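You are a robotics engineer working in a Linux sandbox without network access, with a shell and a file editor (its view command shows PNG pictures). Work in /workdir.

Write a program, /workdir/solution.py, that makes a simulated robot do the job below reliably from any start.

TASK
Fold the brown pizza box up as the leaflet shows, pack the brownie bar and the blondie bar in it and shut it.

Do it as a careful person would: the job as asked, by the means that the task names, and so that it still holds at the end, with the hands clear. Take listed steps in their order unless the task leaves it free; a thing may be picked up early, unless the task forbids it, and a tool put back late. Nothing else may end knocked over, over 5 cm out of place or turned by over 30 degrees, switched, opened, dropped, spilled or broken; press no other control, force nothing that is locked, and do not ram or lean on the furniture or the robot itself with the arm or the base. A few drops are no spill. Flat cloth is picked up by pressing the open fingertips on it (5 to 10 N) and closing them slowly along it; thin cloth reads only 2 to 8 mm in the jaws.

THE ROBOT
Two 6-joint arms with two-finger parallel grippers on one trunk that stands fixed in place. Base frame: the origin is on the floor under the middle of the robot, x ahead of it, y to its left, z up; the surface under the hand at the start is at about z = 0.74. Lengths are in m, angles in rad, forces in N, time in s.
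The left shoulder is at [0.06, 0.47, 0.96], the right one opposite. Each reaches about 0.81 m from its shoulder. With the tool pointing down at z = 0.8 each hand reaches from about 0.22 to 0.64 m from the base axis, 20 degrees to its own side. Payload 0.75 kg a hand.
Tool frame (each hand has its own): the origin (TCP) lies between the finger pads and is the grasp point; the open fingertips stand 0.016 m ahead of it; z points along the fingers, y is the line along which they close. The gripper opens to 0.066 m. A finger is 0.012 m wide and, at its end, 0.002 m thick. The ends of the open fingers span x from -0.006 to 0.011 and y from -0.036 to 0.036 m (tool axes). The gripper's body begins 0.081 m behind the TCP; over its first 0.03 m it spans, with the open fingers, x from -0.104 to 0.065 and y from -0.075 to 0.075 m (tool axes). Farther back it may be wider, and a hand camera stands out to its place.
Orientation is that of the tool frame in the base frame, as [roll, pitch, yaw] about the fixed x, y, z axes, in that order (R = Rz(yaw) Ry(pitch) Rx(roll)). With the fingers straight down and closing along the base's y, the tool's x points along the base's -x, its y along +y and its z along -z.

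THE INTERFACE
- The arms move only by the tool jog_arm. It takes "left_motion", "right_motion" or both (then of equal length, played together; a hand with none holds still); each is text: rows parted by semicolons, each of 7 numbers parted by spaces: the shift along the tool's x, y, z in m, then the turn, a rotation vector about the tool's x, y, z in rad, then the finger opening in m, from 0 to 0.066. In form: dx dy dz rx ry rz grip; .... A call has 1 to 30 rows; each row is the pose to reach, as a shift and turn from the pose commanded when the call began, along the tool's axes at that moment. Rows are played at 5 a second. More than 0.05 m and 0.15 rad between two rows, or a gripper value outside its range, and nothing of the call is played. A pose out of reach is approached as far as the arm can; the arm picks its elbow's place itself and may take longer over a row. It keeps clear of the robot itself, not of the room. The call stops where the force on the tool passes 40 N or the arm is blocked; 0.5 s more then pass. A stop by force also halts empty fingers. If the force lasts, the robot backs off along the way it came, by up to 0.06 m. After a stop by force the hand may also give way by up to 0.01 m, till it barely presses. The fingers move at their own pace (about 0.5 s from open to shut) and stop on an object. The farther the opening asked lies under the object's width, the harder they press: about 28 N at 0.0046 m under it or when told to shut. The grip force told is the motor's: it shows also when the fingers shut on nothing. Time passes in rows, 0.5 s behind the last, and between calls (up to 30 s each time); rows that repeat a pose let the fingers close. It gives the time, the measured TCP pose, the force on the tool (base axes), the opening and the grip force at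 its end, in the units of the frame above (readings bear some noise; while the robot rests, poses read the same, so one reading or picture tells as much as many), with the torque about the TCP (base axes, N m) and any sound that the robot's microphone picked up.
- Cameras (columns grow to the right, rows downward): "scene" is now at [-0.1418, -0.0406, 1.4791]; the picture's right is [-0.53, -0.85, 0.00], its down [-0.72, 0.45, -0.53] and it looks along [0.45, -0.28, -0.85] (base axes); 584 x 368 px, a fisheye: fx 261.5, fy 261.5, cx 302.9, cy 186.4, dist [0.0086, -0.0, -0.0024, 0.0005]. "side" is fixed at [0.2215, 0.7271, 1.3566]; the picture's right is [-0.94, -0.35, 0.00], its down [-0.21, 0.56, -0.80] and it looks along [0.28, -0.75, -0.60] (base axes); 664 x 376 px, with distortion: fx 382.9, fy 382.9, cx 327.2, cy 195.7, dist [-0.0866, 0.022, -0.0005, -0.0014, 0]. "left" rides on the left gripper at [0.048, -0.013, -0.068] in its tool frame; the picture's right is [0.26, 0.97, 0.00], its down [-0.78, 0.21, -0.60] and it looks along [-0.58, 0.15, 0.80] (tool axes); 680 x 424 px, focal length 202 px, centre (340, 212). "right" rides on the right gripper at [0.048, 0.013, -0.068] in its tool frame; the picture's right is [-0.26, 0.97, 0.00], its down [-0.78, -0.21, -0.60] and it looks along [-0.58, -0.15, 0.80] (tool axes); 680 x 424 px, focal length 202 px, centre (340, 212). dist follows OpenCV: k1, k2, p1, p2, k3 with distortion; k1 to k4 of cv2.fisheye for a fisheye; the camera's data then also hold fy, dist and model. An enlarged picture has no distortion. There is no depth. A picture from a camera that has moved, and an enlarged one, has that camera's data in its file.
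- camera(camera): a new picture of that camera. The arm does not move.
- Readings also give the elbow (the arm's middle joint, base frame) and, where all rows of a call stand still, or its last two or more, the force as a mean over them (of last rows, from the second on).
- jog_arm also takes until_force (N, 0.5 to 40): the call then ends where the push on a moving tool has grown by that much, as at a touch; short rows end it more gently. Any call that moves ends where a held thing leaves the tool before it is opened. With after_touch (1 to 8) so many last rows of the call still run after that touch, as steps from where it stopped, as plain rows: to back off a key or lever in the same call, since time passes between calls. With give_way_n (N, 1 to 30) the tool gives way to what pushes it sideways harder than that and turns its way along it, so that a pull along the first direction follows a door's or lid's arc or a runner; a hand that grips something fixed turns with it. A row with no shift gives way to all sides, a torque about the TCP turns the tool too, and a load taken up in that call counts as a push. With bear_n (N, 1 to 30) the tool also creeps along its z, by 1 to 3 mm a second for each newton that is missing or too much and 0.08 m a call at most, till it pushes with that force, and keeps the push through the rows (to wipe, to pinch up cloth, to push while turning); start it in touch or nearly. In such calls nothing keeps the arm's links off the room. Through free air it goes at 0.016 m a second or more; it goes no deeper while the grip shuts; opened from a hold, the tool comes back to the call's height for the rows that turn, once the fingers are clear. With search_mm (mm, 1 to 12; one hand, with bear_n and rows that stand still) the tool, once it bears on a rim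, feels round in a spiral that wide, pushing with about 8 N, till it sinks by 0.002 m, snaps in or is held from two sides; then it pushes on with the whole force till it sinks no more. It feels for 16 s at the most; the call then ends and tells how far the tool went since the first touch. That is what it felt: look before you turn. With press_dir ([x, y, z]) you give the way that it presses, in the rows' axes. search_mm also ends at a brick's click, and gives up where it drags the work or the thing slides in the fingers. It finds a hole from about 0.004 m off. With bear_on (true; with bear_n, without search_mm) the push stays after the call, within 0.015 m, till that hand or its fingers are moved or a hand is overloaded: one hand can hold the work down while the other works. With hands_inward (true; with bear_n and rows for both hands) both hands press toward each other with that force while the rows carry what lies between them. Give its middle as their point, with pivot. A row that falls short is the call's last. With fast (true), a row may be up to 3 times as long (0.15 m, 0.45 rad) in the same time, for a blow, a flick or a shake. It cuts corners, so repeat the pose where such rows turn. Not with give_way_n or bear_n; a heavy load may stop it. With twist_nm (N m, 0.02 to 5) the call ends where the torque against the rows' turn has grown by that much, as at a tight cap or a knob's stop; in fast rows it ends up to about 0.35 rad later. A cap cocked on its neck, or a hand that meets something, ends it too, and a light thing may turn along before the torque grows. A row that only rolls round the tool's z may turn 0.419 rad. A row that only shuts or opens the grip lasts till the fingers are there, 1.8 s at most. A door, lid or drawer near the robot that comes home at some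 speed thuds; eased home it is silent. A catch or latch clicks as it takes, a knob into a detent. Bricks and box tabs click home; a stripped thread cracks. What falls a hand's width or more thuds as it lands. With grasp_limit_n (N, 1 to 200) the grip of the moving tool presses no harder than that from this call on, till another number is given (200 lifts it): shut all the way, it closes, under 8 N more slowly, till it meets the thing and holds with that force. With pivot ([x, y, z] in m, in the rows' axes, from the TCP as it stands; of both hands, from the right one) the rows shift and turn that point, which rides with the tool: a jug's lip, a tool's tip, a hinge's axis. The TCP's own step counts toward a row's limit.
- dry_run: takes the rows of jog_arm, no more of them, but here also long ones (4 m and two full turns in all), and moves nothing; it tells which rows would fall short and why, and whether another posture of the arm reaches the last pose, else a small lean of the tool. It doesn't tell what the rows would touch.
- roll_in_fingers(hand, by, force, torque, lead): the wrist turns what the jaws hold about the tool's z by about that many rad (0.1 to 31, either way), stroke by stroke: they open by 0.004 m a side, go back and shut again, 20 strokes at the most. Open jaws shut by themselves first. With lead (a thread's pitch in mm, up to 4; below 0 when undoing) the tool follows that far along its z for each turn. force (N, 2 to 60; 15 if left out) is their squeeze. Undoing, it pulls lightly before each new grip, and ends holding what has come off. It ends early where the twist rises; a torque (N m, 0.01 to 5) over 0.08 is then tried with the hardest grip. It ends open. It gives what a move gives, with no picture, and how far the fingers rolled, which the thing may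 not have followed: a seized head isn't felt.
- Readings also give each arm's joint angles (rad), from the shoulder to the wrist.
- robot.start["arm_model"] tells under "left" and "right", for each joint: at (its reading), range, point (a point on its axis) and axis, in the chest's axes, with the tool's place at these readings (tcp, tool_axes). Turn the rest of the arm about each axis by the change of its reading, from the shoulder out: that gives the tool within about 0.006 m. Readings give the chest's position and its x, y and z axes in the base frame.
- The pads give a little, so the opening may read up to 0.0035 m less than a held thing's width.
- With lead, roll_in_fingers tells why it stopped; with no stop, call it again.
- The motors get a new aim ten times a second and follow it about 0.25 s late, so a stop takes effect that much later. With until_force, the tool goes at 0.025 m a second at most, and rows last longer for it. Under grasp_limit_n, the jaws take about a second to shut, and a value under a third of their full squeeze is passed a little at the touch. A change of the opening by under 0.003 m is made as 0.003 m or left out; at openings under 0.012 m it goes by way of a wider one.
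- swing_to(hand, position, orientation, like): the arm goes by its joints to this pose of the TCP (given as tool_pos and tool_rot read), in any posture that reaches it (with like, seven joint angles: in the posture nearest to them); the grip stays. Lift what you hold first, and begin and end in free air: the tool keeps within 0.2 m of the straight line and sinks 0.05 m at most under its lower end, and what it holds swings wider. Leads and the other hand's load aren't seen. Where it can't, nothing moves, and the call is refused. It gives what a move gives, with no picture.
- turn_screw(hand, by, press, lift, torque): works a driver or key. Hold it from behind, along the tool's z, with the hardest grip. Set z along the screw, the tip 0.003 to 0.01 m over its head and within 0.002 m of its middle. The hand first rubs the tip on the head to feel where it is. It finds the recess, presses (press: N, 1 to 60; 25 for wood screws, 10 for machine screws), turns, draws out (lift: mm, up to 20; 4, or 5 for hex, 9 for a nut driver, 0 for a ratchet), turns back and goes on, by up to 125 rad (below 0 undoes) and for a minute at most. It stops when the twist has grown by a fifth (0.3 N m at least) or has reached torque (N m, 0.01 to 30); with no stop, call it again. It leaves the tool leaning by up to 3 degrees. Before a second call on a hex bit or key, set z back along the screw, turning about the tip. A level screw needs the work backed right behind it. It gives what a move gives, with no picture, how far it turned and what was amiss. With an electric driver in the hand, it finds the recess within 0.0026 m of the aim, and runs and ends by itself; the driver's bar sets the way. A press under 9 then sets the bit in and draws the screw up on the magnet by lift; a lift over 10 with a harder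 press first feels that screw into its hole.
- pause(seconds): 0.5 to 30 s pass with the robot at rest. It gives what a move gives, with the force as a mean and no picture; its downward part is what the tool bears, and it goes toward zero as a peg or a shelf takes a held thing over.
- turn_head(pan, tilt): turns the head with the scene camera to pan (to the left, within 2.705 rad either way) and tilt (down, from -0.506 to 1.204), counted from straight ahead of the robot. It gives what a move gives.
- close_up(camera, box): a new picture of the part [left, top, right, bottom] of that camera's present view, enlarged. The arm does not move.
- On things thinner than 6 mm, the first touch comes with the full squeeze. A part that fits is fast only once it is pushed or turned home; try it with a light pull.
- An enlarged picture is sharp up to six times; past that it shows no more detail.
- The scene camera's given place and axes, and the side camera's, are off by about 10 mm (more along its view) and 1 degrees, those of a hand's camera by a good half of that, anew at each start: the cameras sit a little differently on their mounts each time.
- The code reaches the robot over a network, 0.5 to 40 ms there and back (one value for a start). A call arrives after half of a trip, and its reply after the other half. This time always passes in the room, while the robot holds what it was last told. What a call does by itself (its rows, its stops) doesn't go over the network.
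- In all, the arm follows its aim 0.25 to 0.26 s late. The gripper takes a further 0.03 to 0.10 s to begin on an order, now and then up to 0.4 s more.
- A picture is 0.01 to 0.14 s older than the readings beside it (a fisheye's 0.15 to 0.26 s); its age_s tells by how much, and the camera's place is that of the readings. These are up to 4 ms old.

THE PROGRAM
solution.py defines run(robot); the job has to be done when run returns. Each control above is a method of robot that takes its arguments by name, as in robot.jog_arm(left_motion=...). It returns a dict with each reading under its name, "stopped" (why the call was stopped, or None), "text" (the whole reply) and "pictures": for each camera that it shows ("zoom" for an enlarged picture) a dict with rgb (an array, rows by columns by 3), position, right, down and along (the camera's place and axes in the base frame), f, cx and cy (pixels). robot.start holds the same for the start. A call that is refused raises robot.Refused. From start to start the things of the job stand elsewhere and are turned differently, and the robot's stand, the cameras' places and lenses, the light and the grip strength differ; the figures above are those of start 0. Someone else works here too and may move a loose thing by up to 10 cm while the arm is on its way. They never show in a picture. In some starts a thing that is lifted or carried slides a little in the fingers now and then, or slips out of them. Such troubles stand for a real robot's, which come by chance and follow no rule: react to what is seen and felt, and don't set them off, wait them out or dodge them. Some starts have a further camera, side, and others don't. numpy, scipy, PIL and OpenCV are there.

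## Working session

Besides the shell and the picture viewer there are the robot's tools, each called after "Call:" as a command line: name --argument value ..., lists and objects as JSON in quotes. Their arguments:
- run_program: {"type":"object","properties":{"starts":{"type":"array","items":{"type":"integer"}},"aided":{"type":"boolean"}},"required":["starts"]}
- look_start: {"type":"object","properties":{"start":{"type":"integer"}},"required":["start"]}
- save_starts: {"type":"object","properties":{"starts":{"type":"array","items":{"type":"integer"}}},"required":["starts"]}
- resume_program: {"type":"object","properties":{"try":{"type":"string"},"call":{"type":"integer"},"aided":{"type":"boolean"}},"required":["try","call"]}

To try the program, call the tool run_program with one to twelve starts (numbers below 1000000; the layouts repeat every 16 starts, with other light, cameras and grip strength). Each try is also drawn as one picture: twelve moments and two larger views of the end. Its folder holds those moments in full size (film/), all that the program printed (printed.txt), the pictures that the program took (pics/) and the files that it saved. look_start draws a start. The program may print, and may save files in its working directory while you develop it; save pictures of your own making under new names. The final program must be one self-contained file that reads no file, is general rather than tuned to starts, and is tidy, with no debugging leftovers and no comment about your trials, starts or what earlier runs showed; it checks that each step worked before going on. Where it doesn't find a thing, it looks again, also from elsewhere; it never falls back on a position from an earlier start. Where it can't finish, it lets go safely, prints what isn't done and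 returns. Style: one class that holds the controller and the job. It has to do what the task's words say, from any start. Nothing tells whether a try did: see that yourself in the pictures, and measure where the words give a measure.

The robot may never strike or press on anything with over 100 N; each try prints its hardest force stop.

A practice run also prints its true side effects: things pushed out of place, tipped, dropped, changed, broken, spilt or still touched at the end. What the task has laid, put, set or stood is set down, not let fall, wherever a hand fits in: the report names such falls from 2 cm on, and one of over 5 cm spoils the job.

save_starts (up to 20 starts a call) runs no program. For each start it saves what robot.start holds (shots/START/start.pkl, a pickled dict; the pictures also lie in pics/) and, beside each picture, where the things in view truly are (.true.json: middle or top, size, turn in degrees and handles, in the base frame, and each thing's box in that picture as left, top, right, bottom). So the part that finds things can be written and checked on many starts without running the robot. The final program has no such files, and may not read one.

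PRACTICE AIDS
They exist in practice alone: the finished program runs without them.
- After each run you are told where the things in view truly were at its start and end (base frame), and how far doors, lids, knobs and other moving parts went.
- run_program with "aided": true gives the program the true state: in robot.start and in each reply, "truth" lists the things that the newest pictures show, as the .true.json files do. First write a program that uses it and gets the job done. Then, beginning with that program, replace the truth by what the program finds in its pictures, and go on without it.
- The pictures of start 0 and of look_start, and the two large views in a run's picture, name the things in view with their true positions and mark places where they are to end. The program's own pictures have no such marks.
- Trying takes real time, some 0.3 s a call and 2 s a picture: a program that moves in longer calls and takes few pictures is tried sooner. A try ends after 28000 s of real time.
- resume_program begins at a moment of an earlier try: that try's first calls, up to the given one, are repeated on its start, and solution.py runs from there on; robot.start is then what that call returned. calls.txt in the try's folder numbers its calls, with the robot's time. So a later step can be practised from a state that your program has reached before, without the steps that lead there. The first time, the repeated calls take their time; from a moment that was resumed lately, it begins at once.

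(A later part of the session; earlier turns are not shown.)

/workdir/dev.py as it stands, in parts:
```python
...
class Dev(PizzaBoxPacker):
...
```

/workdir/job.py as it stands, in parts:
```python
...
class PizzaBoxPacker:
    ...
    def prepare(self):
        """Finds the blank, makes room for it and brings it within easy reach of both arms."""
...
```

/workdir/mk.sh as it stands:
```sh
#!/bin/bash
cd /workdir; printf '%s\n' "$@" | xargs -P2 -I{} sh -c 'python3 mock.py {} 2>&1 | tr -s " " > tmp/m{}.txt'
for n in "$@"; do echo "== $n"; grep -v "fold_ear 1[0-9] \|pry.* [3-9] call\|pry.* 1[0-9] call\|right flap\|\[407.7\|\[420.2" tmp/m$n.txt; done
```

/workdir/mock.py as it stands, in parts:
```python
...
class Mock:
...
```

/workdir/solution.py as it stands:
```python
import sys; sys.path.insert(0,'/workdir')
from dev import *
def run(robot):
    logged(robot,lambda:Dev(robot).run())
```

```bash
cd /workdir; sed -n '/    def interpret(/,/    def catch(/p' job.py | sed -n '1,/def hold(/p' | head -330
```

```text
    def interpret(self, views, choices, slack):
        """The best fit of the box to views. Each choice lists states that some folds may be in, the likeliest first."""
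        def worth(fit):
            return fit.score + 6 * sum(all(abs(fit.angles[name] - angle) < 6 for name, angle in states[0].items())
                                       for states in choices)

        def best_of(states, box, angles, reaches):
            return max((self.fit(views, box, {**angles, **state}, slack, folds, reaches) for state in states), key=worth)

        folds = {name: 3 for name, angle in self.angles.items() if angle and not (self.locked and name in LOCKED)}
        folds.update({name: 8 for states in choices for state in states for name in state})
        best = best_of(choices[0] if choices else [{}], self.box, self.angles, (3 * slack, 1.5 * slack, 4, 2))
        for states in choices:
            best = best_of([{}, *states], best.box, best.angles, (8, 4, 2))
        for name in ('back', 'lid', 'flap'):
            if best.share < 0.8 and name in folds:
                states = [{name: best.angles[name] + more} for more in (0, -14, -7, 7, 14)]
                best = best_of(states, best.box, best.angles, (15, 8, 4, 2))
        return best

    def update(self, views, choices, slack):
        """Takes the box's place and folds from views of the hands' cameras and one of the scene camera."""
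        views = [*views, self.box_view()]
        fit = self.interpret(views, choices, slack)
        self.note_fit(views, fit, choices, slack)
        if fit.share < 0.58:
            raise Setback('the box is not where it was')
        self.box, self.angles = fit.box, fit.angles
        return fit.views

    def locate(self, arm, *choices):
        """Finds the box and its folds from where a hand is, and its place as that hand has to reckon with it."""
        view = self.hand_view(arm)
        true = self.update([view], choices, 5)[0]
        error = true.place - view.place + 100 * (true.axes - view.axes)[:, 2]
        self.box = self.box - (*error[:2], 0)

    def hover(self, arm, point, axes, tip=TIP, grip=None, choices=()):
        """Goes to a place near the work and finds the box anew from there."""
        self.travel(arm, point, axes, tip, grip)
        self.settle(arm, tries=1)
        self.locate(arm, *choices)

    def look(self, *choices):
        """Finds the box and its folds from high above, with each hand that has room there. The hands end parked."""
        self.park(*self.arms)
        views, rough = [], self.interpret([self.box_view()], choices, 10)
        for arm in self.arms:
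            home = self.homeward(arm)
            if self.skyline(70 * home, 200 * home, rough.angles) < 155:
                axes = self.facing(arm, 0.1 * home - Z, np.cross(Z, home))
                self.travel(arm, self.within_reach(arm, 70 * home + 175 * Z, axes), axes)
                self.settle(arm, tries=1)
                views.append(self.hand_view(arm))
                self.park(arm)
        return self.update(views, choices, 10)

    def find_anew(self, *choices):
        """Finds the box again, wherever it now is."""
        self.survey(30, choices[0])
        self.look(*choices)

    def on_panel(self, name, spot, angles=None):
        """Where a spot of the flat blank now is in the box's frame, and how its panel is turned."""
        axes, shift = (part[NUMBERS[name]] for part in panel_poses(NONE, {**self.angles, **(angles or {})}))
        return axes @ (*spot, CARD / 2) + shift - TABLE * Z, axes

    # --------------------------------------------------------------- folding

    def hold(self, arm, u, v, lean, force=25, closing=U):
```

```bash
cd /workdir; for r in 071_start88 069_start49 071_start94 076_start110; do echo "== $r"; sed -n '/CHECKPOINT stage6/,/CHECKPOINT stage7/p' runs/$r/log.txt | grep -v "fit#\|CHECK" | sed -e 's/BOX.*//' | tr -s ' ' | cut -c1-70 | tr '\n' '|'; echo; done; sed -n '/    def in_box/,/    def box_distance/p' job.py
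```

```text
== 071_start88
blondie 0.95 [ 562. -332. 26.] back=27 lid=2 flap=65|brownie 0.92 [ 346. -320. 2.] |brownie 0.87 [ 344.5 -321.5 3. ] |brownie 0.85 [ 344.5 -321.5 3. ] |gripped 0.0466 2.2 err [-0.1 -2. 7.1] |STOPPED 314 grip_bar/pick_bar stopped in row 4 (right hand): the held |MISS 316 note_miss/move_bar right 15|brownie 0.08 [ 504.4 -111.8 -58.5] |brownie 0.94 [ 350. -320. 2.] |brownie 0.88 [ 347. -321.5 3. ] |brownie 0.87 [ 345.5 -321.5 0. ] |gripped 0.0443 3.2 err [-1.7 0.1 6.4] |MISS 338 note_miss/move_bar right 14|down err [ 3.4 -0.3 9.7] |brownie 0.95 [412.6 0.3 10.5] |packed [11.9 41.8 0. ] 1 |blondie 0.94 [ 562. -332. 26.] |blondie 0.90 [ 565. -336.5 28.5] |blondie 0.87 [ 563.5 -336.5 28.5] |gripped 0.0495 3.9 err [ 0.9 -1.7 8.9] |down err [ 3.3 -1.3 11.1] |blondie 0.93 [420.9 -74. 9. ] |packed [ 7.7 -32.8 0. ] -1 |
== 069_start49
blondie 0.97 [ 506. -356. 18.] back=21 lid=-1 flap=65 FBE=88 | true-seen [15. -7. 0.]|brownie 0.92 [ 314. -308. 2.] | true-seen [14. -4. -1.]|brownie 0.94 [ 320. -309.5 0. ] |brownie 0.92 [ 320. -311. 0.] |gripped 0.0451 3.0 err [-0.4 -0.5 6.7] |down err [ 0.2 -0.5 7.3] |brownie 0.94 [401.4 12. 10.5] | true-seen [ 9.6 -4. -0.5]|packed [ 3.9 42.6 0. ] 0 |blondie 0.97 [ 506. -356. 18.] | true-seen [15. -7. 0.]|blondie 0.95 [ 515. -356. 18.] |blondie 0.93 [ 516.5 -356. 18. ] |gripped 0.0497 3.4 err [-0.5 -2.4 7.2] |STOPPED 393 grip_bar/pick_bar stopped in row 4 (right hand): the held |blondie 0.00 [ 460.1 -123.1 -4.5] |blondie 0.96 [ 510. -356. 18.] | true-seen [12. -9. 1.]|blondie 0.95 [ 517.5 -357.5 19.5] |blondie 0.93 [ 517.5 -357.5 19.5] |gripped 0.0496 4.1 err [-0.7 -2.5 7.2] |down err [-1. 0.3 8.8] |blondie 0.95 [409.2 -60.6 9. ] |packed [ -0.7 -29.9 0. ] -1 |
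== 071_start94
blondie 0.92 [598. 164. 66.] back=26 lid=1 flap=64 |brownie 0.89 [ 590. -208. 22.] |brownie 0.93 [ 591.5 -209.5 25.5] |brownie 0.90 [ 590. -211. 25.5] |gripped 0.0451 2.2 err [-2.9 1.3 6.3] |down err [ 2.9 -0.9 11.7] |brownie 0.96 [424.5 -65.5 9. ] |packed [ 11.5 -28.8 0. ] 0 |blondie 0.92 [598. 164. 66.] |blondie 0.81 [595. 162.5 66. ] |blondie 0.76 [598. 171.5 67.5] | true-seen [ 2. -11.5 -1.5]|gripped 0.0517 4.2 err [-0.2 1.3 5.3] |STOPPED 410 move_bar/pack_bar stopped in row 25 (left hand): the held |STOPPED 412 move_bar/pack_bar stopped in row 4 (left hand): the held t|blondie 0.88 [402.1 2.7 9. ] | true-seen [ -2.1 -5.7 -179. ]|blondie 0.95 [403.6 -0.3 9. ] | true-seen [ -3.6 -2.7 -179. ]|blondie 0.94 [403.6 -0.3 9. ] | true-seen [ -3.6 -2.7 -179. ]|gripped 0.0495 4.3 err [-1.1 0.7 7.5] |down err [-0. -0.5 8. ] |blondie 0.95 [402.7 4.4 9. ] | true-seen [ -3.7 -1.4 -179. ]|packed [ 1.2 42.6 0. ] 0 |
== 076_start110
blondie 0.94 [598. 164. 66.] back=25 lid=-3 flap=64 |brownie 0.87 [ 590. -204. 22.] |brownie 0.91 [ 593. -207. 27.] |brownie 0.85 [ 590. -208.5 25.5] |gripped 0.0414 1.6 err [-3.8 5.2 4.9] |down err [ 0.5 -1.2 7.8] |brownie 0.94 [421.7 -58.8 10.5] |packed [ 4.9 -29.9 0. ] 0 |blondie 0.94 [594. 164. 66.] |blondie 0.78 [595.5 161. 66. ] |blondie 0.58 [465. 21.5 49.5] | true-seen [ 87. 175.5 15.5]|blondie 0.57 [532.5 156.5 66. ] | true-seen [19.5 40.5 -1. ]|blondie 0.92 [550.5 203. 64.5] |blondie 0.89 [550.5 206. 64.5] | true-seen [ 1.5 -9. 0.5]|blondie 0.81 [549. 201.5 64.5] |gripped 0.0492 4.6 err [-1.8 0.9 4.7] |down err [ 1. -0.9 8.2] |blondie 0.94 [411.5 12.5 10.5] |packed [ 9.4 40.2 0. ] 0 |
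    def in_box(self, place):
        """A place and turn on the table as a point and axes in the box's frame."""
        origin, frame = self.box_frame()
        return (np.array([*place[:2], TABLE]) - origin) @ frame, turn(Z, place[2] - self.box[2])

    def spot_bar(self, name):
        """Finds a bar with the scene camera."""
        for view in self.scene_views():
            if (place := self.find_bar(view, name, WALL_WORK, 600, 4)) is not None:
                return place
        raise Setback(f'the {name} bar is nowhere to be seen')

    def box_distance(self, places, boxes):
```

```bash
cd /workdir; python3 build.py dev; ./mk.sh 14 3 2>&1 | cut -c1-200 | tail -30
```

```text
== 14
WARN moved brownie [ 594. -220. 25.1] 52
hands pinch_fold/fold_ear 8 call 157 row 29 [440. 103. 761.] [468. -51. 789.] [([-104., 22., -81.]), ([ 35., 75., -108.])]
time 775 calls 373
== 3
WARN moved brownie [ 594. -220. 25.1] 52
WARN moved blondie [ 550. -180. 30.6] 342
hands pinch_fold/fold_ear 8 call 156 row 29 [440. 103. 761.] [468. -51. 789.] [([-104., 22., -81.]), ([ 35., 75., -108.])]
time 795 calls 391
```

```bash
cd /workdir; cat tmp/m3.txt | head; python3 - <<'EOF'
import re
s=open('mock.py').read(); print(s[-900:])
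EOF
```

```text
WARN moved brownie [ 594. -220. 25.1] 52
WARN moved brownie [407.7 6.4 10. ] 319
WARN moved blondie [ 550. -180. 30.6] 342
WARN moved blondie [420.2 -64.5 10. ] 362
WARN box right flap 4 tuck_flap/shut
plate pry/pry_side 10 call 109 row 10 [473. 90. 758.] [276. 72. 761.] [-39. 78. -80.]
hands pinch_fold/fold_ear 8 call 156 row 29 [440. 103. 761.] [468. -51. 789.] [([-104., 22., -81.]), ([ 35., 75., -108.])]
time 795 calls 391
][0]-200*F[k][1][:,2],15))[0].min()-40,25,i)
        s.t+=len(rows)*.2+.5; s.st['clock']=s.t; s.st['stopped']=None; return s.st
    def __getattr__(s,n):
        def f(**k):
            s.t+=k.get('seconds',0); s.calls+=1; return s.st
        return f
if __name__=='__main__':
    import io,contextlib,os
    P=np.array(os.environ.get('PERT','0 0 0').split(),float); WALL_WORK+=P; LID_WORK+=P
    m=Mock(int(sys.argv[1])); f=io.StringIO(); os.chdir('/workdir/tmp')
    try:
        with contextlib.redirect_stdout(f): runpy.run_path('/workdir/solution.py')['run'](m)
    finally: print(*list({(l[:12],l.split()[-1]):l for l in f.getvalue().split('\n') if 'FAST' in l or 'WARN' in l or 'REACH' in l or 'SETBACK' in l or 'Not done' in l}.values())[:40],*[' '.join(map(str,(k,round(v[0]),*v[1:]))).replace('array','').replace(' ','',0) for k,v in W.items()],'time %.0f calls %d'%(m.t,m.calls),sep='\n')
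```

```bash
cd /workdir; cat > /tmp/g.py <<'EOF'
import sys,os; sys.path.insert(0,'/workdir'); os.chdir('/workdir')
from mock import *
from dev import *
m=Mock(3); os.chdir('tmp'); s=Dev(m); s.quick=True
pm=s.plan_move
def p(*a):
    r=pm(*a); print('plan',a[0],len(a[1]),r and r.goal); return r
s.plan_move=p
s.prepare()
EOF
python3 /tmp/g.py 2>&1 | grep -E "gap|plan|Error|Set"
```

```text
gap 0 
plan [482. -91.  43.] 6 [ 594.  -220.    25.1]
plan [482. -91.  43.] 6 [ 594.  -220.    25.1]
gap 47 
gap 7 
```

Call:
run_program --starts '[112,113,114,115,116,117,118,119,121,122,126,127]' --aided true

```text
start 112: the program ran to its end; ended at 829 s after 386 calls; force stops 0; side effects: none; picture: runs/077_start112/film.png
truly, at the start (base frame, m): brown pizza box middle [0.379, -0.023, 0.741], turned 23.0 degrees; brownie bar middle [0.297, -0.291, 0.75], turned 17.0 degrees; brown pizza box inside top [0.379, -0.022, 0.742], turned 23.0 degrees; blondie bar middle [0.534, -0.29, 0.75], turned 3.0 degrees; brown pizza box left side middle [0.272, -0.069, 0.741], turned to 0.0 degrees (shut 90.0, open 0.0); brown pizza box left back ear middle [0.225, 0.041, 0.741], turned to 0.0 degrees (shut 90.0, open 0.0); brown pizza box back wall middle [0.331, 0.088, 0.741], turned to -0.0 degrees (shut 90.0, open 0.0); brown pizza box left front ear middle [0.32, -0.181, 0.741], turned to -0.0 degrees (shut 90.0, open 0.0); brown pizza box inner wall middle [0.449, -0.186, 0.741], turned to -0.0 degrees (shut 90.0, open 0.0); brown pizza box wall top middle [0.438, -0.16, 0.741], turned to -0.0 degrees (shut 90.0, open 0.0); brown pizza box front wall middle [0.427, -0.134, 0.741], turned to -0.0 degrees (shut 90.0, open 0.0); brown pizza box left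 lid wing middle [0.184, 0.156, 0.741], turned to 0.0 degrees (shut 90.0, open 0.0); brown pizza box right side middle [0.487, 0.023, 0.741], turned to 0.0 degrees (shut 90.0, open 0.0); brown pizza box lid middle [0.285, 0.195, 0.741], turned to 0.0 degrees (shut 90.0, open 0.0); brown pizza box right back ear middle [0.439, 0.133, 0.741], turned to 0.0 degrees (shut 90.0, open 0.0); brown pizza box right front ear middle [0.534, -0.088, 0.741], turned to -0.0 degrees (shut 90.0, open 0.0)
truly, at the end (base frame, m): brown pizza box middle [0.409, -0.035, 0.741], turned 11.0 degrees; brownie bar middle [0.41, 0.01, 0.752], turned 12.0 degrees; brown pizza box inside top [0.409, -0.034, 0.742], turned 11.0 degrees; blondie bar middle [0.42, -0.065, 0.752], turned 11.0 degrees; brown pizza box left front ear middle [0.366, -0.138, 0.767], turned to 89.6 degrees (shut 90.0, open 0.0); brown pizza box wall top middle [0.427, -0.126, 0.793], turned to 87.5 degrees (shut 90.0, open 0.0); brown pizza box front wall middle [0.428, -0.128, 0.767], turned to 89.5 degrees (shut 90.0, open 0.0); brown pizza box inner wall middle [0.427, -0.123, 0.768], turned to 91.7 degrees (shut 90.0, open 0.0); brown pizza box lid flap middle [0.426, -0.12, 0.766], turned to 88.8 degrees (shut 90.0, open 0.0); brown pizza box right front ear middle [0.488, -0.113, 0.767], turned to 89.6 degrees (shut 90.0, open 0.0); brown pizza box left lid wing middle [0.324, -0.052, 0.77], turned to 90.9 degrees (shut 90.0, open 0.0); brown pizza box left side middle [0.32, -0.053, 0.767], turned to 89.4 degrees (shut 90.0, open 0.0); brown pizza box back wall middle [0.391, 0.058, 0.767], turned to 90.0 degrees (shut 90.0, open 0.0); brown pizza box left back ear middle [0.329, 0.043, 0.767], turned to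 89.6 degrees (shut 90.0, open 0.0); brown pizza box lid middle [0.408, -0.031, 0.791], turned to 91.5 degrees (shut 90.0, open 0.0); brown pizza box right back ear middle [0.453, 0.068, 0.767], turned to 89.6 degrees (shut 90.0, open 0.0)
truly, parts that move: brown pizza box left side turns from 90 (shut) to 0 (open) degrees: 0 at the start, 0 to 143.4 on the way, 89.4 at the end; brown pizza box left back ear turns from 90 (shut) to 0 (open) degrees: 0 at the start, -12.1 to 148.8 on the way, 89.6 at the end; brown pizza box back wall turns from 90 (shut) to 0 (open) degrees: -0 at the start, -0.5 to 90.5 on the way, 90 at the end; brown pizza box left front ear turns from 90 (shut) to 0 (open) degrees: -0 at the start, -12.1 to 134.4 on the way, 89.6 at the end; brown pizza box inner wall turns from 90 (shut) to 0 (open) degrees: -0 at the start, -0.1 to 132.7 on the way, 91.7 at the end; brown pizza box wall top turns from 90 (shut) to 0 (open) degrees: -0 at the start, -0 to 91.8 on the way, 87.5 at the end; brown pizza box front wall turns from 90 (shut) to 0 (open) degrees: -0 at the start, -0.2 to 90.5 on the way, 89.5 at the end; brown pizza box left lid wing turns from 90 (shut) to 0 (open) degrees: 0 at the start, 0 to 152.3 on the way, 90.9 at the end
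0 setbacks

start 113: the program ran to its end; ended at 928 s after 449 calls; force stops 2, the hardest at 48 N; side effects: none; picture: runs/077_start113/film.png
truly, at the start (base frame, m): brown pizza box middle [0.434, 0.038, 0.741], turned 12.0 degrees; brownie bar middle [0.328, -0.312, 0.75], turned 1.0 degrees; brown pizza box inside top [0.434, 0.039, 0.742], turned 12.0 degrees; blondie bar middle [0.521, -0.363, 0.75], turned 18.0 degrees; brown pizza box left side middle [0.319, 0.014, 0.741], turned to 0.0 degrees (shut 90.0, open 0.0); brown pizza box left back ear middle [0.295, 0.131, 0.741], turned to 0.0 degrees (shut 90.0, open 0.0); brown pizza box back wall middle [0.409, 0.156, 0.741], turned to -0.0 degrees (shut 90.0, open 0.0); brown pizza box left front ear middle [0.345, -0.105, 0.741], turned to -0.0 degrees (shut 90.0, open 0.0); brown pizza box front wall middle [0.459, -0.08, 0.741], turned to -0.0 degrees (shut 90.0, open 0.0); brown pizza box wall top middle [0.465, -0.108, 0.741], turned to -0.0 degrees (shut 90.0, open 0.0); brown pizza box right side middle [0.548, 0.063, 0.741], turned to 0.0 degrees (shut 90.0, open 0.0); brown pizza box right back ear middle [0.523, 0.18, 0.741], turned to 0.0 degrees (shut 90.0, open 0.0); brown pizza box left lid wing middle [0.278, 0.252, 0.741], turned to 0.0 degrees (shut 90.0, open 0.0); brown pizza box inner wall middle [0.471, -0.135, 0.741], turned to -0.0 degrees (shut 90.0, open 0.0); brown pizza box lid middle [0.384, 0.271, 0.741], turned to 0.0 degrees (shut 90.0, open 0.0); brown pizza box right front ear middle [0.573, -0.056, 0.741], turned to -0.0 degrees (shut 90.0, open 0.0)
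truly, at the end (base frame, m): brown pizza box middle [0.414, -0.063, 0.741], turned 9.0 degrees; brown pizza box inside top [0.414, -0.062, 0.742], turned 9.0 degrees; blondie bar middle [0.418, -0.089, 0.752], turned 9.0 degrees; brown pizza box wall top middle [0.429, -0.154, 0.793], turned to 86.9 degrees (shut 90.0, open 0.0); brown pizza box left front ear middle [0.368, -0.164, 0.767], turned to 89.6 degrees (shut 90.0, open 0.0); brown pizza box front wall middle [0.429, -0.156, 0.767], turned to 89.5 degrees (shut 90.0, open 0.0); brown pizza box inner wall middle [0.429, -0.151, 0.768], turned to 92.3 degrees (shut 90.0, open 0.0); brown pizza box lid flap middle [0.428, -0.149, 0.766], turned to 89.0 degrees (shut 90.0, open 0.0); brown pizza box right front ear middle [0.49, -0.144, 0.767], turned to 89.6 degrees (shut 90.0, open 0.0); brown pizza box left lid wing middle [0.328, -0.077, 0.769], turned to 91.0 degrees (shut 90.0, open 0.0); brown pizza box left side middle [0.324, -0.077, 0.767], turned to 89.4 degrees (shut 90.0, open 0.0); brown pizza box lid middle [0.414, -0.06, 0.79], turned to 91.3 degrees (shut 90.0, open 0.0); brown pizza box back wall middle [0.4, 0.031, 0.767], turned to 90.3 degrees (shut 90.0, open 0.0); brown pizza box left back ear middle [0.337, 0.018, 0.767], turned to 89.8 degrees (shut 90.0, open 0.0); brown pizza box right back ear middle [0.463, 0.038, 0.767], turned to 89.8 degrees (shut 90.0, open 0.0); brown pizza box right lid wing middle [0.5, -0.049, 0.769], turned to 91.4 degrees (shut 90.0, open 0.0)
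truly, parts that move: brown pizza box left side turns from 90 (shut) to 0 (open) degrees: 0 at the start, 0 to 144 on the way, 89.4 at the end; brown pizza box left back ear turns from 90 (shut) to 0 (open) degrees: 0 at the start, -8 to 149.7 on the way, 89.8 at the end; brown pizza box back wall turns from 90 (shut) to 0 (open) degrees: -0 at the start, -0.8 to 90.5 on the way, 90.3 at the end; brown pizza box left front ear turns from 90 (shut) to 0 (open) degrees: -0 at the start, -7.6 to 135.5 on the way, 89.6 at the end; brown pizza box front wall turns from 90 (shut) to 0 (open) degrees: -0 at the start, -0.2 to 93 on the way, 89.5 at the end; brown pizza box wall top turns from 90 (shut) to 0 (open) degrees: -0 at the start, -0 to 89.9 on the way, 86.9 at the end; brown pizza box right side turns from 90 (shut) to 0 (open) degrees: 0 at the start, 0 to 144.3 on the way, 89.3 at the end; brown pizza box right back ear turns from 90 (shut) to 0 (open) degrees: 0 at the start, -13.4 to 152.4 on the way, 89.8 at the end
2 setbacks

start 114: the program ran to its end; ended at 826 s after 387 calls; force stops 0; side effects: none; picture: runs/077_start114/film.png
truly, at the start (base frame, m): brown pizza box middle [0.359, -0.051, 0.741], turned 2.0 degrees; brownie bar middle [0.309, -0.322, 0.75], turned 11.0 degrees; brown pizza box inside top [0.359, -0.05, 0.742], turned 2.0 degrees; blondie bar middle [0.451, -0.327, 0.75], turned 1.0 degrees; brown pizza box left side middle [0.242, -0.055, 0.741], turned to 0.0 degrees (shut 90.0, open 0.0); brown pizza box left back ear middle [0.237, 0.064, 0.741], turned to 0.0 degrees (shut 90.0, open 0.0); brown pizza box back wall middle [0.354, 0.07, 0.741], turned to -0.0 degrees (shut 90.0, open 0.0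); brown pizza box left front ear middle [0.247, -0.177, 0.741], turned to -0.0 degrees (shut 90.0, open 0.0); brown pizza box front wall middle [0.364, -0.171, 0.741], turned to -0.0 degrees (shut 90.0, open 0.0); brown pizza box left lid wing middle [0.241, 0.186, 0.741], turned to 0.0 degrees (shut 90.0, open 0.0); brown pizza box right side middle [0.476, -0.046, 0.741], turned to 0.0 degrees (shut 90.0, open 0.0); brown pizza box lid middle [0.349, 0.187, 0.741], turned to 0.0 degrees (shut 90.0, open 0.0); brown pizza box right back ear middle [0.471, 0.074, 0.741], turned to 0.0 degrees (shut 90.0, open 0.0); brown pizza box wall top middle [0.365, -0.2, 0.741], turned to -0.0 degrees (shut 90.0, open 0.0); brown pizza box inner wall middle [0.366, -0.228, 0.741], turned to -0.0 degrees (shut 90.0, open 0.0); brown pizza box right front ear middle [0.48, -0.168, 0.741], turned to -0.0 degrees (shut 90.0, open 0.0)
truly, at the end (base frame, m): brown pizza box middle [0.409, -0.045, 0.741], turned 10.0 degrees; brownie bar middle [0.401, -0.003, 0.752], turned 10.0 degrees; brown pizza box inside top [0.408, -0.044, 0.742], turned 10.0 degrees; blondie bar middle [0.417, -0.071, 0.752], turned 10.0 degrees; brown pizza box left front ear middle [0.364, -0.147, 0.767], turned to 89.6 degrees (shut 90.0, open 0.0); brown pizza box wall top middle [0.425, -0.136, 0.793], turned to 87.6 degrees (shut 90.0, open 0.0); brown pizza box front wall middle [0.425, -0.139, 0.767], turned to 89.5 degrees (shut 90.0, open 0.0); brown pizza box inner wall middle [0.424, -0.134, 0.768], turned to 91.6 degrees (shut 90.0, open 0.0); brown pizza box lid flap middle [0.424, -0.131, 0.766], turned to 87.4 degrees (shut 90.0, open 0.0); brown pizza box right front ear middle [0.486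, -0.125, 0.767], turned to 89.6 degrees (shut 90.0, open 0.0); brown pizza box left lid wing middle [0.322, -0.059, 0.77], turned to 90.5 degrees (shut 90.0, open 0.0); brown pizza box left side middle [0.319, -0.061, 0.767], turned to 89.4 degrees (shut 90.0, open 0.0); brown pizza box lid middle [0.408, -0.041, 0.791], turned to 92.7 degrees (shut 90.0, open 0.0); brown pizza box back wall middle [0.392, 0.048, 0.767], turned to 88.8 degrees (shut 90.0, open 0.0); brown pizza box left back ear middle [0.33, 0.035, 0.767], turned to 89.5 degrees (shut 90.0, open 0.0); brown pizza box right lid wing middle [0.494, -0.029, 0.77], turned to 91.3 degrees (shut 90.0, open 0.0)
truly, parts that move: brown pizza box left side turns from 90 (shut) to 0 (open) degrees: 0 at the start, 0 to 146 on the way, 89.4 at the end; brown pizza box left back ear turns from 90 (shut) to 0 (open) degrees: 0 at the start, -19 to 148 on the way, 89.5 at the end; brown pizza box back wall turns from 90 (shut) to 0 (open) degrees: -0 at the start, -0.7 to 90.5 on the way, 88.8 at the end; brown pizza box left front ear turns from 90 (shut) to 0 (open) degrees: -0 at the start, -19.1 to 134.8 on the way, 89.6 at the end; brown pizza box front wall turns from 90 (shut) to 0 (open) degrees: -0 at the start, -0.3 to 93.2 on the way, 89.5 at the end; brown pizza box left lid wing turns from 90 (shut) to 0 (open) degrees: 0 at the start, 0 to 151.7 on the way, 90.5 at the end; brown pizza box right side turns from 90 (shut) to 0 (open) degrees: 0 at the start, 0 to 145 on the way, 89.7 at the end; brown pizza box lid turns from 90 (shut) to 0 (open) degrees: 0 at the start, -6.9 to 92.7 on the way, 92.7 at the end
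0 setbacks

start 115: the program ran to its end; ended at 1070 s after 524 calls; force stops 0; side effects: none; picture: runs/077_start115/film.png
truly, at the start (base frame, m): brown pizza box middle [0.314, 0.155, 0.741], turned 40.0 degrees; brownie bar middle [0.482, -0.091, 0.75], turned 43.0 degrees; brown pizza box inside top [0.313, 0.156, 0.742], turned 40.0 degrees; blondie bar middle [0.623, -0.092, 0.75], turned 31.0 degrees; brown pizza box front wall middle [0.392, 0.063, 0.741], turned to -0.0 degrees (shut 90.0, open 0.0); brown pizza box right side middle [0.404, 0.23, 0.741], turned to 0.0 degrees (shut 90.0, open 0.0); brown pizza box left side middle [0.224, 0.08, 0.741], turned to 0.0 degrees (shut 90.0, open 0.0); brown pizza box back wall middle [0.236, 0.248, 0.741], turned to -0.0 degrees (shut 90.0, open 0.0); brown pizza box wall top middle [0.41, 0.041, 0.741], turned to -0.0 degrees (shut 90.0, open 0.0); brown pizza box right front ear middle [0.482, 0.137, 0.741], turned to -0.0 degrees (shut 90.0, open 0.0); brown pizza box left front ear middle [0.303, -0.013, 0.741], turned to -0.0 degrees (shut 90.0, open 0.0); brown pizza box inner wall middle [0.428, 0.019, 0.741], turned to -0.0 degrees (shut 90.0, open 0.0); brown pizza box right back ear middle [0.326, 0.322, 0.741], turned to 0.0 degrees (shut 90.0, open 0.0); brown pizza box left back ear middle [0.147, 0.172, 0.741], turned to 0.0 degrees (shut 90.0, open 0.0); brown pizza box lid middle [0.161, 0.337, 0.741], turned to 0.0 degrees (shut 90.0, open 0.0); brown pizza box right lid wing middle [0.242, 0.41, 0.741], turned to 0.0 degrees (shut 90.0, open 0.0)
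truly, at the end (base frame, m): brown pizza box middle [0.414, -0.037, 0.741], turned 11.0 degrees; brownie bar middle [0.42, 0.006, 0.752], turned 11.0 degrees; brown pizza box inside top [0.414, -0.036, 0.742], turned 11.0 degrees; blondie bar middle [0.432, -0.065, 0.752], turned 11.0 degrees; brown pizza box left front ear middle [0.371, -0.14, 0.767], turned to 89.6 degrees (shut 90.0, open 0.0); brown pizza box wall top middle [0.432, -0.128, 0.793], turned to 89.3 degrees (shut 90.0, open 0.0); brown pizza box front wall middle [0.433, -0.13, 0.767], turned to 89.5 degrees (shut 90.0, open 0.0); brown pizza box lid flap middle [0.431, -0.122, 0.772], turned to 88.5 degrees (shut 90.0, open 0.0); brown pizza box inner wall middle [0.432, -0.125, 0.767], turned to 89.9 degrees (shut 90.0, open 0.0); leaflet middle [0.553, 0.503, 0.873], turned -55.0 degrees; brown pizza box left lid wing middle [0.329, -0.053, 0.773], turned to 91.3 degrees (shut 90.0, open 0.0); brown pizza box right front ear middle [0.493, -0.115, 0.767], turned to 89.6 degrees (shut 90.0, open 0.0); brown pizza box left side middle [0.325, -0.055, 0.767], turned to 89.2 degrees (shut 90.0, open 0.0); brown pizza box lid middle [0.413, -0.032, 0.794], turned to 91.4 degrees (shut 90.0, open 0.0); brown pizza box back wall middle [0.396, 0.057, 0.767], turned to 88.2 degrees (shut 90.0, open 0.0); brown pizza box left back ear middle [0.334, 0.042, 0.767], turned to 89.5 degrees (shut 90.0, open 0.0)
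truly, parts that move: brown pizza box front wall turns from 90 (shut) to 0 (open) degrees: -0 at the start, -0.4 to 90.5 on the way, 89.5 at the end; brown pizza box right side turns from 90 (shut) to 0 (open) degrees: 0 at the start, 0 to 140.3 on the way, 89.3 at the end; brown pizza box left side turns from 90 (shut) to 0 (open) degrees: 0 at the start, 0 to 141.7 on the way, 89.2 at the end; brown pizza box back wall turns from 90 (shut) to 0 (open) degrees: -0 at the start, -2.5 to 90.5 on the way, 88.2 at the end; brown pizza box wall top turns from 90 (shut) to 0 (open) degrees: -0 at the start, -1.4 to 91.3 on the way, 89.3 at the end; brown pizza box right front ear turns from 90 (shut) to 0 (open) degrees: -0 at the start, -5.4 to 133.2 on the way, 89.6 at the end; brown pizza box left front ear turns from 90 (shut) to 0 (open) degrees: -0 at the start, -7.2 to 133.9 on the way, 89.6 at the end; brown pizza box inner wall turns from 90 (shut) to 0 (open) degrees: -0 at the start, -0.1 to 127.1 on the way, 89.9 at the end
1 setbacks

start 116: the program ran to its end; ended at 823 s after 386 calls; force stops 0; side effects: none; picture: runs/077_start116/film.png
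truly, at the start (base frame, m): brown pizza box middle [0.343, -0.025, 0.741], turned -17.0 degrees; brownie bar middle [0.293, -0.313, 0.75], turned 20.0 degrees; brown pizza box inside top [0.343, -0.024, 0.742], turned -17.0 degrees; blondie bar middle [0.483, -0.318, 0.75], turned -19.0 degrees; brown pizza box left side middle [0.231, 0.009, 0.741], turned to 0.0 degrees (shut 90.0, open 0.0); brown pizza box left back ear middle [0.266, 0.124, 0.741], turned to 0.0 degrees (shut 90.0, open 0.0); brown pizza box back wall middle [0.378, 0.091, 0.741], turned to -0.0 degrees (shut 90.0, open 0.0); brown pizza box left front ear middle [0.196, -0.107, 0.741], turned to -0.0 degrees (shut 90.0, open 0.0); brown pizza box front wall middle [0.308, -0.14, 0.741], turned to -0.0 degrees (shut 90.0, open 0.0); brown pizza box wall top middle [0.3, -0.168, 0.741], turned to -0.0 degrees (shut 90.0, open 0.0); brown pizza box right side middle [0.455, -0.059, 0.741], turned to 0.0 degrees (shut 90.0, open 0.0); brown pizza box inner wall middle [0.291, -0.194, 0.741], turned to -0.0 degrees (shut 90.0, open 0.0); brown pizza box right back ear middle [0.489, 0.056, 0.741], turned to 0.0 degrees (shut 90.0, open 0.0); brown pizza box right front ear middle [0.419, -0.175, 0.741], turned to -0.0 degrees (shut 90.0, open 0.0); brown pizza box lid middle [0.412, 0.203, 0.741], turned to 0.0 degrees (shut 90.0, open 0.0); brown pizza box left lid wing middle [0.309, 0.238, 0.741], turned to 0.0 degrees (shut 90.0, open 0.0)
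truly, at the end (base frame, m): brown pizza box middle [0.412, -0.044, 0.741], turned 10.0 degrees; brownie bar middle [0.41, -0.003, 0.752], turned 10.0 degrees; brown pizza box inside top [0.412, -0.043, 0.742], turned 10.0 degrees; blondie bar middle [0.423, -0.074, 0.752], turned 10.0 degrees; brown pizza box left front ear middle [0.368, -0.146, 0.767], turned to 89.6 degrees (shut 90.0, open 0.0); brown pizza box wall top middle [0.429, -0.135, 0.793], turned to 87.4 degrees (shut 90.0, open 0.0); brown pizza box front wall middle [0.429, -0.138, 0.767], turned to 89.5 degrees (shut 90.0, open 0.0); brown pizza box inner wall middle [0.428, -0.132, 0.768], turned to 91.8 degrees (shut 90.0, open 0.0); brown pizza box lid flap middle [0.428, -0.13, 0.765], turned to 88.4 degrees (shut 90.0, open 0.0); brown pizza box right front ear middle [0.49, -0.124, 0.767], turned to 89.6 degrees (shut 90.0, open 0.0); brown pizza box left lid wing middle [0.327, -0.059, 0.769], turned to 91.0 degrees (shut 90.0, open 0.0); brown pizza box left side middle [0.323, -0.06, 0.767], turned to 89.6 degrees (shut 90.0, open 0.0); brown pizza box lid middle [0.412, -0.041, 0.79], turned to 91.8 degrees (shut 90.0, open 0.0); brown pizza box back wall middle [0.396, 0.049, 0.767], turned to 90.0 degrees (shut 90.0, open 0.0); brown pizza box left back ear middle [0.334, 0.036, 0.767], turned to 89.6 degrees (shut 90.0, open 0.0); brown pizza box right back ear middle [0.459, 0.058, 0.767], turned to 89.6 degrees (shut 90.0, open 0.0)
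truly, parts that move: brown pizza box left side turns from 90 (shut) to 0 (open) degrees: 0 at the start, 0 to 143.9 on the way, 89.6 at the end; brown pizza box left back ear turns from 90 (shut) to 0 (open) degrees: 0 at the start, -11.4 to 149.3 on the way, 89.6 at the end; brown pizza box back wall turns from 90 (shut) to 0 (open) degrees: -0 at the start, -1 to 90.5 on the way, 90 at the end; brown pizza box left front ear turns from 90 (shut) to 0 (open) degrees: -0 at the start, -11.3 to 134.4 on the way, 89.6 at the end; brown pizza box front wall turns from 90 (shut) to 0 (open) degrees: -0 at the start, -0.2 to 90.5 on the way, 89.5 at the end; brown pizza box wall top turns from 90 (shut) to 0 (open) degrees: -0 at the start, -0 to 91.6 on the way, 87.4 at the end; brown pizza box right side turns from 90 (shut) to 0 (open) degrees: 0 at the start, 0 to 143.8 on the way, 89.3 at the end; brown pizza box inner wall turns from 90 (shut) to 0 (open) degrees: -0 at the start, -0 to 132.5 on the way, 91.8 at the end
0 setbacks

start 117: the program ran to its end; ended at 855 s after 402 calls; force stops 0; side effects: none; picture: runs/077_start117/film.png
truly, at the start (base frame, m): brown pizza box middle [0.396, -0.021, 0.741], turned -16.0 degrees; brownie bar middle [0.284, -0.301, 0.75], turned 9.0 degrees; brown pizza box inside top [0.397, -0.02, 0.742], turned -16.0 degrees; blondie bar middle [0.453, -0.312, 0.75], turned 29.0 degrees; brown pizza box left side middle [0.284, 0.011, 0.741], turned to 0.0 degrees (shut 90.0, open 0.0); brown pizza box left back ear middle [0.317, 0.127, 0.741], turned to 0.0 degrees (shut 90.0, open 0.0); brown pizza box left front ear middle [0.251, -0.106, 0.741], turned to -0.0 degrees (shut 90.0, open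 0.0); brown pizza box back wall middle [0.429, 0.095, 0.741], turned to -0.0 degrees (shut 90.0, open 0.0); brown pizza box inner wall middle [0.348, -0.191, 0.741], turned to -0.0 degrees (shut 90.0, open 0.0); brown pizza box front wall middle [0.363, -0.137, 0.741], turned to -0.0 degrees (shut 90.0, open 0.0); brown pizza box wall top middle [0.355, -0.164, 0.741], turned to -0.0 degrees (shut 90.0, open 0.0); brown pizza box right front ear middle [0.475, -0.17, 0.741], turned to -0.0 degrees (shut 90.0, open 0.0); brown pizza box right side middle [0.509, -0.053, 0.741], turned to 0.0 degrees (shut 90.0, open 0.0); brown pizza box left lid wing middle [0.358, 0.241, 0.741], turned to 0.0 degrees (shut 90.0, open 0.0); brown pizza box right back ear middle [0.541, 0.063, 0.741], turned to 0.0 degrees (shut 90.0, open 0.0); brown pizza box lid middle [0.461, 0.208, 0.741], turned to 0.0 degrees (shut 90.0, open 0.0)
truly, at the end (base frame, m): brown pizza box middle [0.42, -0.04, 0.741], turned 10.0 degrees; brownie bar middle [0.404, -0.012, 0.752], turned -176.0 degrees; brown pizza box inside top [0.42, -0.039, 0.742], turned 10.0 degrees; blondie bar middle [0.427, -0.074, 0.752], turned 9.0 degrees; brown pizza box left front ear middle [0.374, -0.141, 0.767], turned to 89.6 degrees (shut 90.0, open 0.0); brown pizza box wall top middle [0.436, -0.131, 0.793], turned to 84.7 degrees (shut 90.0, open 0.0); brown pizza box front wall middle [0.436, -0.133, 0.767], turned to 89.5 degrees (shut 90.0, open 0.0); brown pizza box inner wall middle [0.435, -0.128, 0.768], turned to 94.4 degrees (shut 90.0, open 0.0); brown pizza box lid flap middle [0.435, -0.126, 0.767], turned to 89.1 degrees (shut 90.0, open 0.0); brown pizza box right front ear middle [0.497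, -0.12, 0.767], turned to 89.6 degrees (shut 90.0, open 0.0); brown pizza box left lid wing middle [0.334, -0.054, 0.77], turned to 91.2 degrees (shut 90.0, open 0.0); brown pizza box left side middle [0.33, -0.055, 0.767], turned to 89.3 degrees (shut 90.0, open 0.0); brown pizza box lid middle [0.419, -0.036, 0.791], turned to 91.2 degrees (shut 90.0, open 0.0); brown pizza box back wall middle [0.404, 0.053, 0.767], turned to 90.2 degrees (shut 90.0, open 0.0); brown pizza box left back ear middle [0.342, 0.041, 0.767], turned to 89.7 degrees (shut 90.0, open 0.0); brown pizza box right lid wing middle [0.506, -0.025, 0.77], turned to 91.2 degrees (shut 90.0, open 0.0)
truly, parts that move: brown pizza box left side turns from 90 (shut) to 0 (open) degrees: 0 at the start, 0 to 143.6 on the way, 89.3 at the end; brown pizza box left back ear turns from 90 (shut) to 0 (open) degrees: 0 at the start, -12.3 to 149.4 on the way, 89.7 at the end; brown pizza box left front ear turns from 90 (shut) to 0 (open) degrees: -0 at the start, -12.3 to 134.9 on the way, 89.6 at the end; brown pizza box back wall turns from 90 (shut) to 0 (open) degrees: -0 at the start, -0.4 to 90.5 on the way, 90.2 at the end; brown pizza box inner wall turns from 90 (shut) to 0 (open) degrees: -0 at the start, -0 to 137 on the way, 94.4 at the end; brown pizza box front wall turns from 90 (shut) to 0 (open) degrees: -0 at the start, -0.2 to 90.5 on the way, 89.5 at the end; brown pizza box wall top turns from 90 (shut) to 0 (open) degrees: -0 at the start, -0 to 89.7 on the way, 84.7 at the end; brown pizza box right front ear turns from 90 (shut) to 0 (open) degrees: -0 at the start, -8.9 to 135.6 on the way, 89.6 at the end
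0 setbacks

start 118: the program ran to its end; ended at 861 s after 411 calls; force stops 0; side effects: none; picture: runs/077_start118/film.png
truly, at the start (base frame, m): brown pizza box middle [0.323, 0.017, 0.741], turned -20.0 degrees; brownie bar middle [0.306, -0.319, 0.75], turned 12.0 degrees; brown pizza box inside top [0.324, 0.019, 0.742], turned -20.0 degrees; blondie bar middle [0.463, -0.345, 0.75], turned 21.0 degrees; brown pizza box left side middle [0.213, 0.058, 0.741], turned to 0.0 degrees (shut 90.0, open 0.0); brown pizza box back wall middle [0.365, 0.131, 0.741], turned to -0.0 degrees (shut 90.0, open 0.0); brown pizza box left back ear middle [0.255, 0.171, 0.741], turned to 0.0 degrees (shut 90.0, open 0.0); brown pizza box front wall middle [0.281, -0.096, 0.741], turned to -0.0 degrees (shut 90.0, open 0.0); brown pizza box left front ear middle [0.172, -0.056, 0.741], turned to -0.0 degrees (shut 90.0, open 0.0); brown pizza box right side middle [0.433, -0.023, 0.741], turned to 0.0 degrees (shut 90.0, open 0.0); brown pizza box wall top middle [0.271, -0.122, 0.741], turned to -0.0 degrees (shut 90.0, open 0.0); brown pizza box inner wall middle [0.262, -0.149, 0.741], turned to -0.0 degrees (shut 90.0, open 0.0); brown pizza box right back ear middle [0.474, 0.089, 0.741], turned to 0.0 degrees (shut 90.0, open 0.0); brown pizza box right front ear middle [0.39, -0.137, 0.741], turned to -0.0 degrees (shut 90.0, open 0.0); brown pizza box lid middle [0.406, 0.24, 0.741], turned to 0.0 degrees (shut 90.0, open 0.0); brown pizza box left lid wing middle [0.306, 0.282, 0.741], turned to 0.0 degrees (shut 90.0, open 0.0)
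truly, at the end (base frame, m): brown pizza box middle [0.408, -0.054, 0.741], turned 11.0 degrees; brownie bar middle [0.404, -0.012, 0.752], turned 11.0 degrees; brown pizza box inside top [0.408, -0.053, 0.742], turned 11.0 degrees; blondie bar middle [0.414, -0.081, 0.752], turned 11.0 degrees; brown pizza box left front ear middle [0.364, -0.156, 0.767], turned to 89.6 degrees (shut 90.0, open 0.0); brown pizza box wall top middle [0.425, -0.145, 0.793], turned to 86.8 degrees (shut 90.0, open 0.0); brown pizza box front wall middle [0.426, -0.147, 0.767], turned to 89.5 degrees (shut 90.0, open 0.0); brown pizza box inner wall middle [0.425, -0.142, 0.768], turned to 92.4 degrees (shut 90.0, open 0.0); brown pizza box lid flap middle [0.424, -0.139, 0.767], turned to 87.7 degrees (shut 90.0, open 0.0); brown pizza box right front ear middle [0.486, -0.134, 0.767], turned to 89.6 degrees (shut 90.0, open 0.0); brown pizza box left lid wing middle [0.322, -0.069, 0.77], turned to 91.5 degrees (shut 90.0, open 0.0); brown pizza box left side middle [0.318, -0.071, 0.767], turned to 89.3 degrees (shut 90.0, open 0.0); brown pizza box lid middle [0.407, -0.05, 0.791], turned to 92.4 degrees (shut 90.0, open 0.0); brown pizza box back wall middle [0.391, 0.039, 0.767], turned to 88.9 degrees (shut 90.0, open 0.0); brown pizza box left back ear middle [0.329, 0.025, 0.767], turned to 89.5 degrees (shut 90.0, open 0.0); brown pizza box right back ear middle [0.454, 0.048, 0.767], turned to 89.5 degrees (shut 90.0, open 0.0)
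truly, parts that move: brown pizza box left side turns from 90 (shut) to 0 (open) degrees: 0 at the start, 0 to 142.5 on the way, 89.3 at the end; brown pizza box back wall turns from 90 (shut) to 0 (open) degrees: -0 at the start, -0.6 to 90.5 on the way, 88.9 at the end; brown pizza box left back ear turns from 90 (shut) to 0 (open) degrees: 0 at the start, -6.1 to 149.4 on the way, 89.5 at the end; brown pizza box front wall turns from 90 (shut) to 0 (open) degrees: -0 at the start, -0.2 to 93.3 on the way, 89.5 at the end; brown pizza box left front ear turns from 90 (shut) to 0 (open) degrees: -0 at the start, -5.4 to 135.3 on the way, 89.6 at the end; brown pizza box right side turns from 90 (shut) to 0 (open) degrees: 0 at the start, 0 to 143 on the way, 89.6 at the end; brown pizza box wall top turns from 90 (shut) to 0 (open) degrees: -0 at the start, -0 to 89.9 on the way, 86.8 at the end; brown pizza box inner wall turns from 90 (shut) to 0 (open) degrees: -0 at the start, -0 to 131 on the way, 92.4 at the end
0 setbacks

start 119: the program ran to its end; ended at 904 s after 421 calls; force stops 0; side effects: none; picture: runs/077_start119/film.png
truly, at the start (base frame, m): brown pizza box middle [0.388, 0.051, 0.741], turned 32.0 degrees; brownie bar middle [0.291, -0.314, 0.75], turned 18.0 degrees; brown pizza box inside top [0.388, 0.052, 0.742], turned 32.0 degrees; blondie bar middle [0.513, -0.29, 0.75], turned 16.0 degrees; brown pizza box left side middle [0.29, -0.012, 0.741], turned to 0.0 degrees (shut 90.0, open 0.0); brown pizza box left back ear middle [0.225, 0.09, 0.741], turned to 0.0 degrees (shut 90.0, open 0.0); brown pizza box left front ear middle [0.355, -0.114, 0.741], turned to -0.0 degrees (shut 90.0, open 0.0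); brown pizza box back wall middle [0.324, 0.153, 0.741], turned to -0.0 degrees (shut 90.0, open 0.0); brown pizza box front wall middle [0.453, -0.051, 0.741], turned to -0.0 degrees (shut 90.0, open 0.0); brown pizza box wall top middle [0.468, -0.075, 0.741], turned to -0.0 degrees (shut 90.0, open 0.0); brown pizza box inner wall middle [0.483, -0.098, 0.741], turned to -0.0 degrees (shut 90.0, open 0.0); brown pizza box right side middle [0.487, 0.114, 0.741], turned to 0.0 degrees (shut 90.0, open 0.0); brown pizza box left lid wing middle [0.167, 0.197, 0.741], turned to 0.0 degrees (shut 90.0, open 0.0); brown pizza box right back ear middle [0.422, 0.215, 0.741], turned to 0.0 degrees (shut 90.0, open 0.0); brown pizza box lid middle [0.261, 0.252, 0.741], turned to 0.0 degrees (shut 90.0, open 0.0); brown pizza box right front ear middle [0.552, 0.011, 0.741], turned to -0.0 degrees (shut 90.0, open 0.0)
truly, at the end (base frame, m): brown pizza box middle [0.404, -0.041, 0.741], turned 11.0 degrees; brownie bar middle [0.402, 0.002, 0.752], turned 10.0 degrees; brown pizza box inside top [0.403, -0.04, 0.742], turned 11.0 degrees; blondie bar middle [0.409, -0.068, 0.752], turned 11.0 degrees; brown pizza box left front ear middle [0.36, -0.143, 0.767], turned to 89.6 degrees (shut 90.0, open 0.0); brown pizza box wall top middle [0.421, -0.132, 0.793], turned to 86.7 degrees (shut 90.0, open 0.0); brown pizza box front wall middle [0.421, -0.134, 0.767], turned to 89.5 degrees (shut 90.0, open 0.0); brown pizza box inner wall middle [0.42, -0.129, 0.768], turned to 92.5 degrees (shut 90.0, open 0.0); brown pizza box lid flap middle [0.42, -0.127, 0.767], turned to 89.5 degrees (shut 90.0, open 0.0); brown pizza box right front ear middle [0.482, -0.12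, 0.767], turned to 89.6 degrees (shut 90.0, open 0.0); brown pizza box left lid wing middle [0.318, -0.057, 0.77], turned to 91.2 degrees (shut 90.0, open 0.0); brown pizza box left side middle [0.314, -0.058, 0.767], turned to 89.2 degrees (shut 90.0, open 0.0); brown pizza box back wall middle [0.386, 0.052, 0.767], turned to 90.3 degrees (shut 90.0, open 0.0); brown pizza box lid middle [0.403, -0.038, 0.791], turned to 90.8 degrees (shut 90.0, open 0.0); brown pizza box left back ear middle [0.324, 0.038, 0.767], turned to 89.8 degrees (shut 90.0, open 0.0); brown pizza box right back ear middle [0.449, 0.062, 0.767], turned to 89.8 degrees (shut 90.0, open 0.0)
truly, parts that move: brown pizza box left side turns from 90 (shut) to 0 (open) degrees: 0 at the start, 0 to 142.9 on the way, 89.2 at the end; brown pizza box left back ear turns from 90 (shut) to 0 (open) degrees: 0 at the start, -8.9 to 149 on the way, 89.8 at the end; brown pizza box left front ear turns from 90 (shut) to 0 (open) degrees: -0 at the start, -8.9 to 135 on the way, 89.6 at the end; brown pizza box back wall turns from 90 (shut) to 0 (open) degrees: -0 at the start, -0.5 to 90.5 on the way, 90.3 at the end; brown pizza box front wall turns from 90 (shut) to 0 (open) degrees: -0 at the start, -0.1 to 94.2 on the way, 89.5 at the end; brown pizza box wall top turns from 90 (shut) to 0 (open) degrees: -0 at the start, -0 to 91.6 on the way, 86.7 at the end; brown pizza box inner wall turns from 90 (shut) to 0 (open) degrees: -0 at the start, -0 to 130.1 on the way, 92.5 at the end; brown pizza box right side turns from 90 (shut) to 0 (open) degrees: 0 at the start, 0 to 143.4 on the way, 89.5 at the end
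0 setbacks

start 121: the program ran to its end; ended at 890 s after 433 calls; force stops 0; side effects: none; picture: runs/077_start121/film.png
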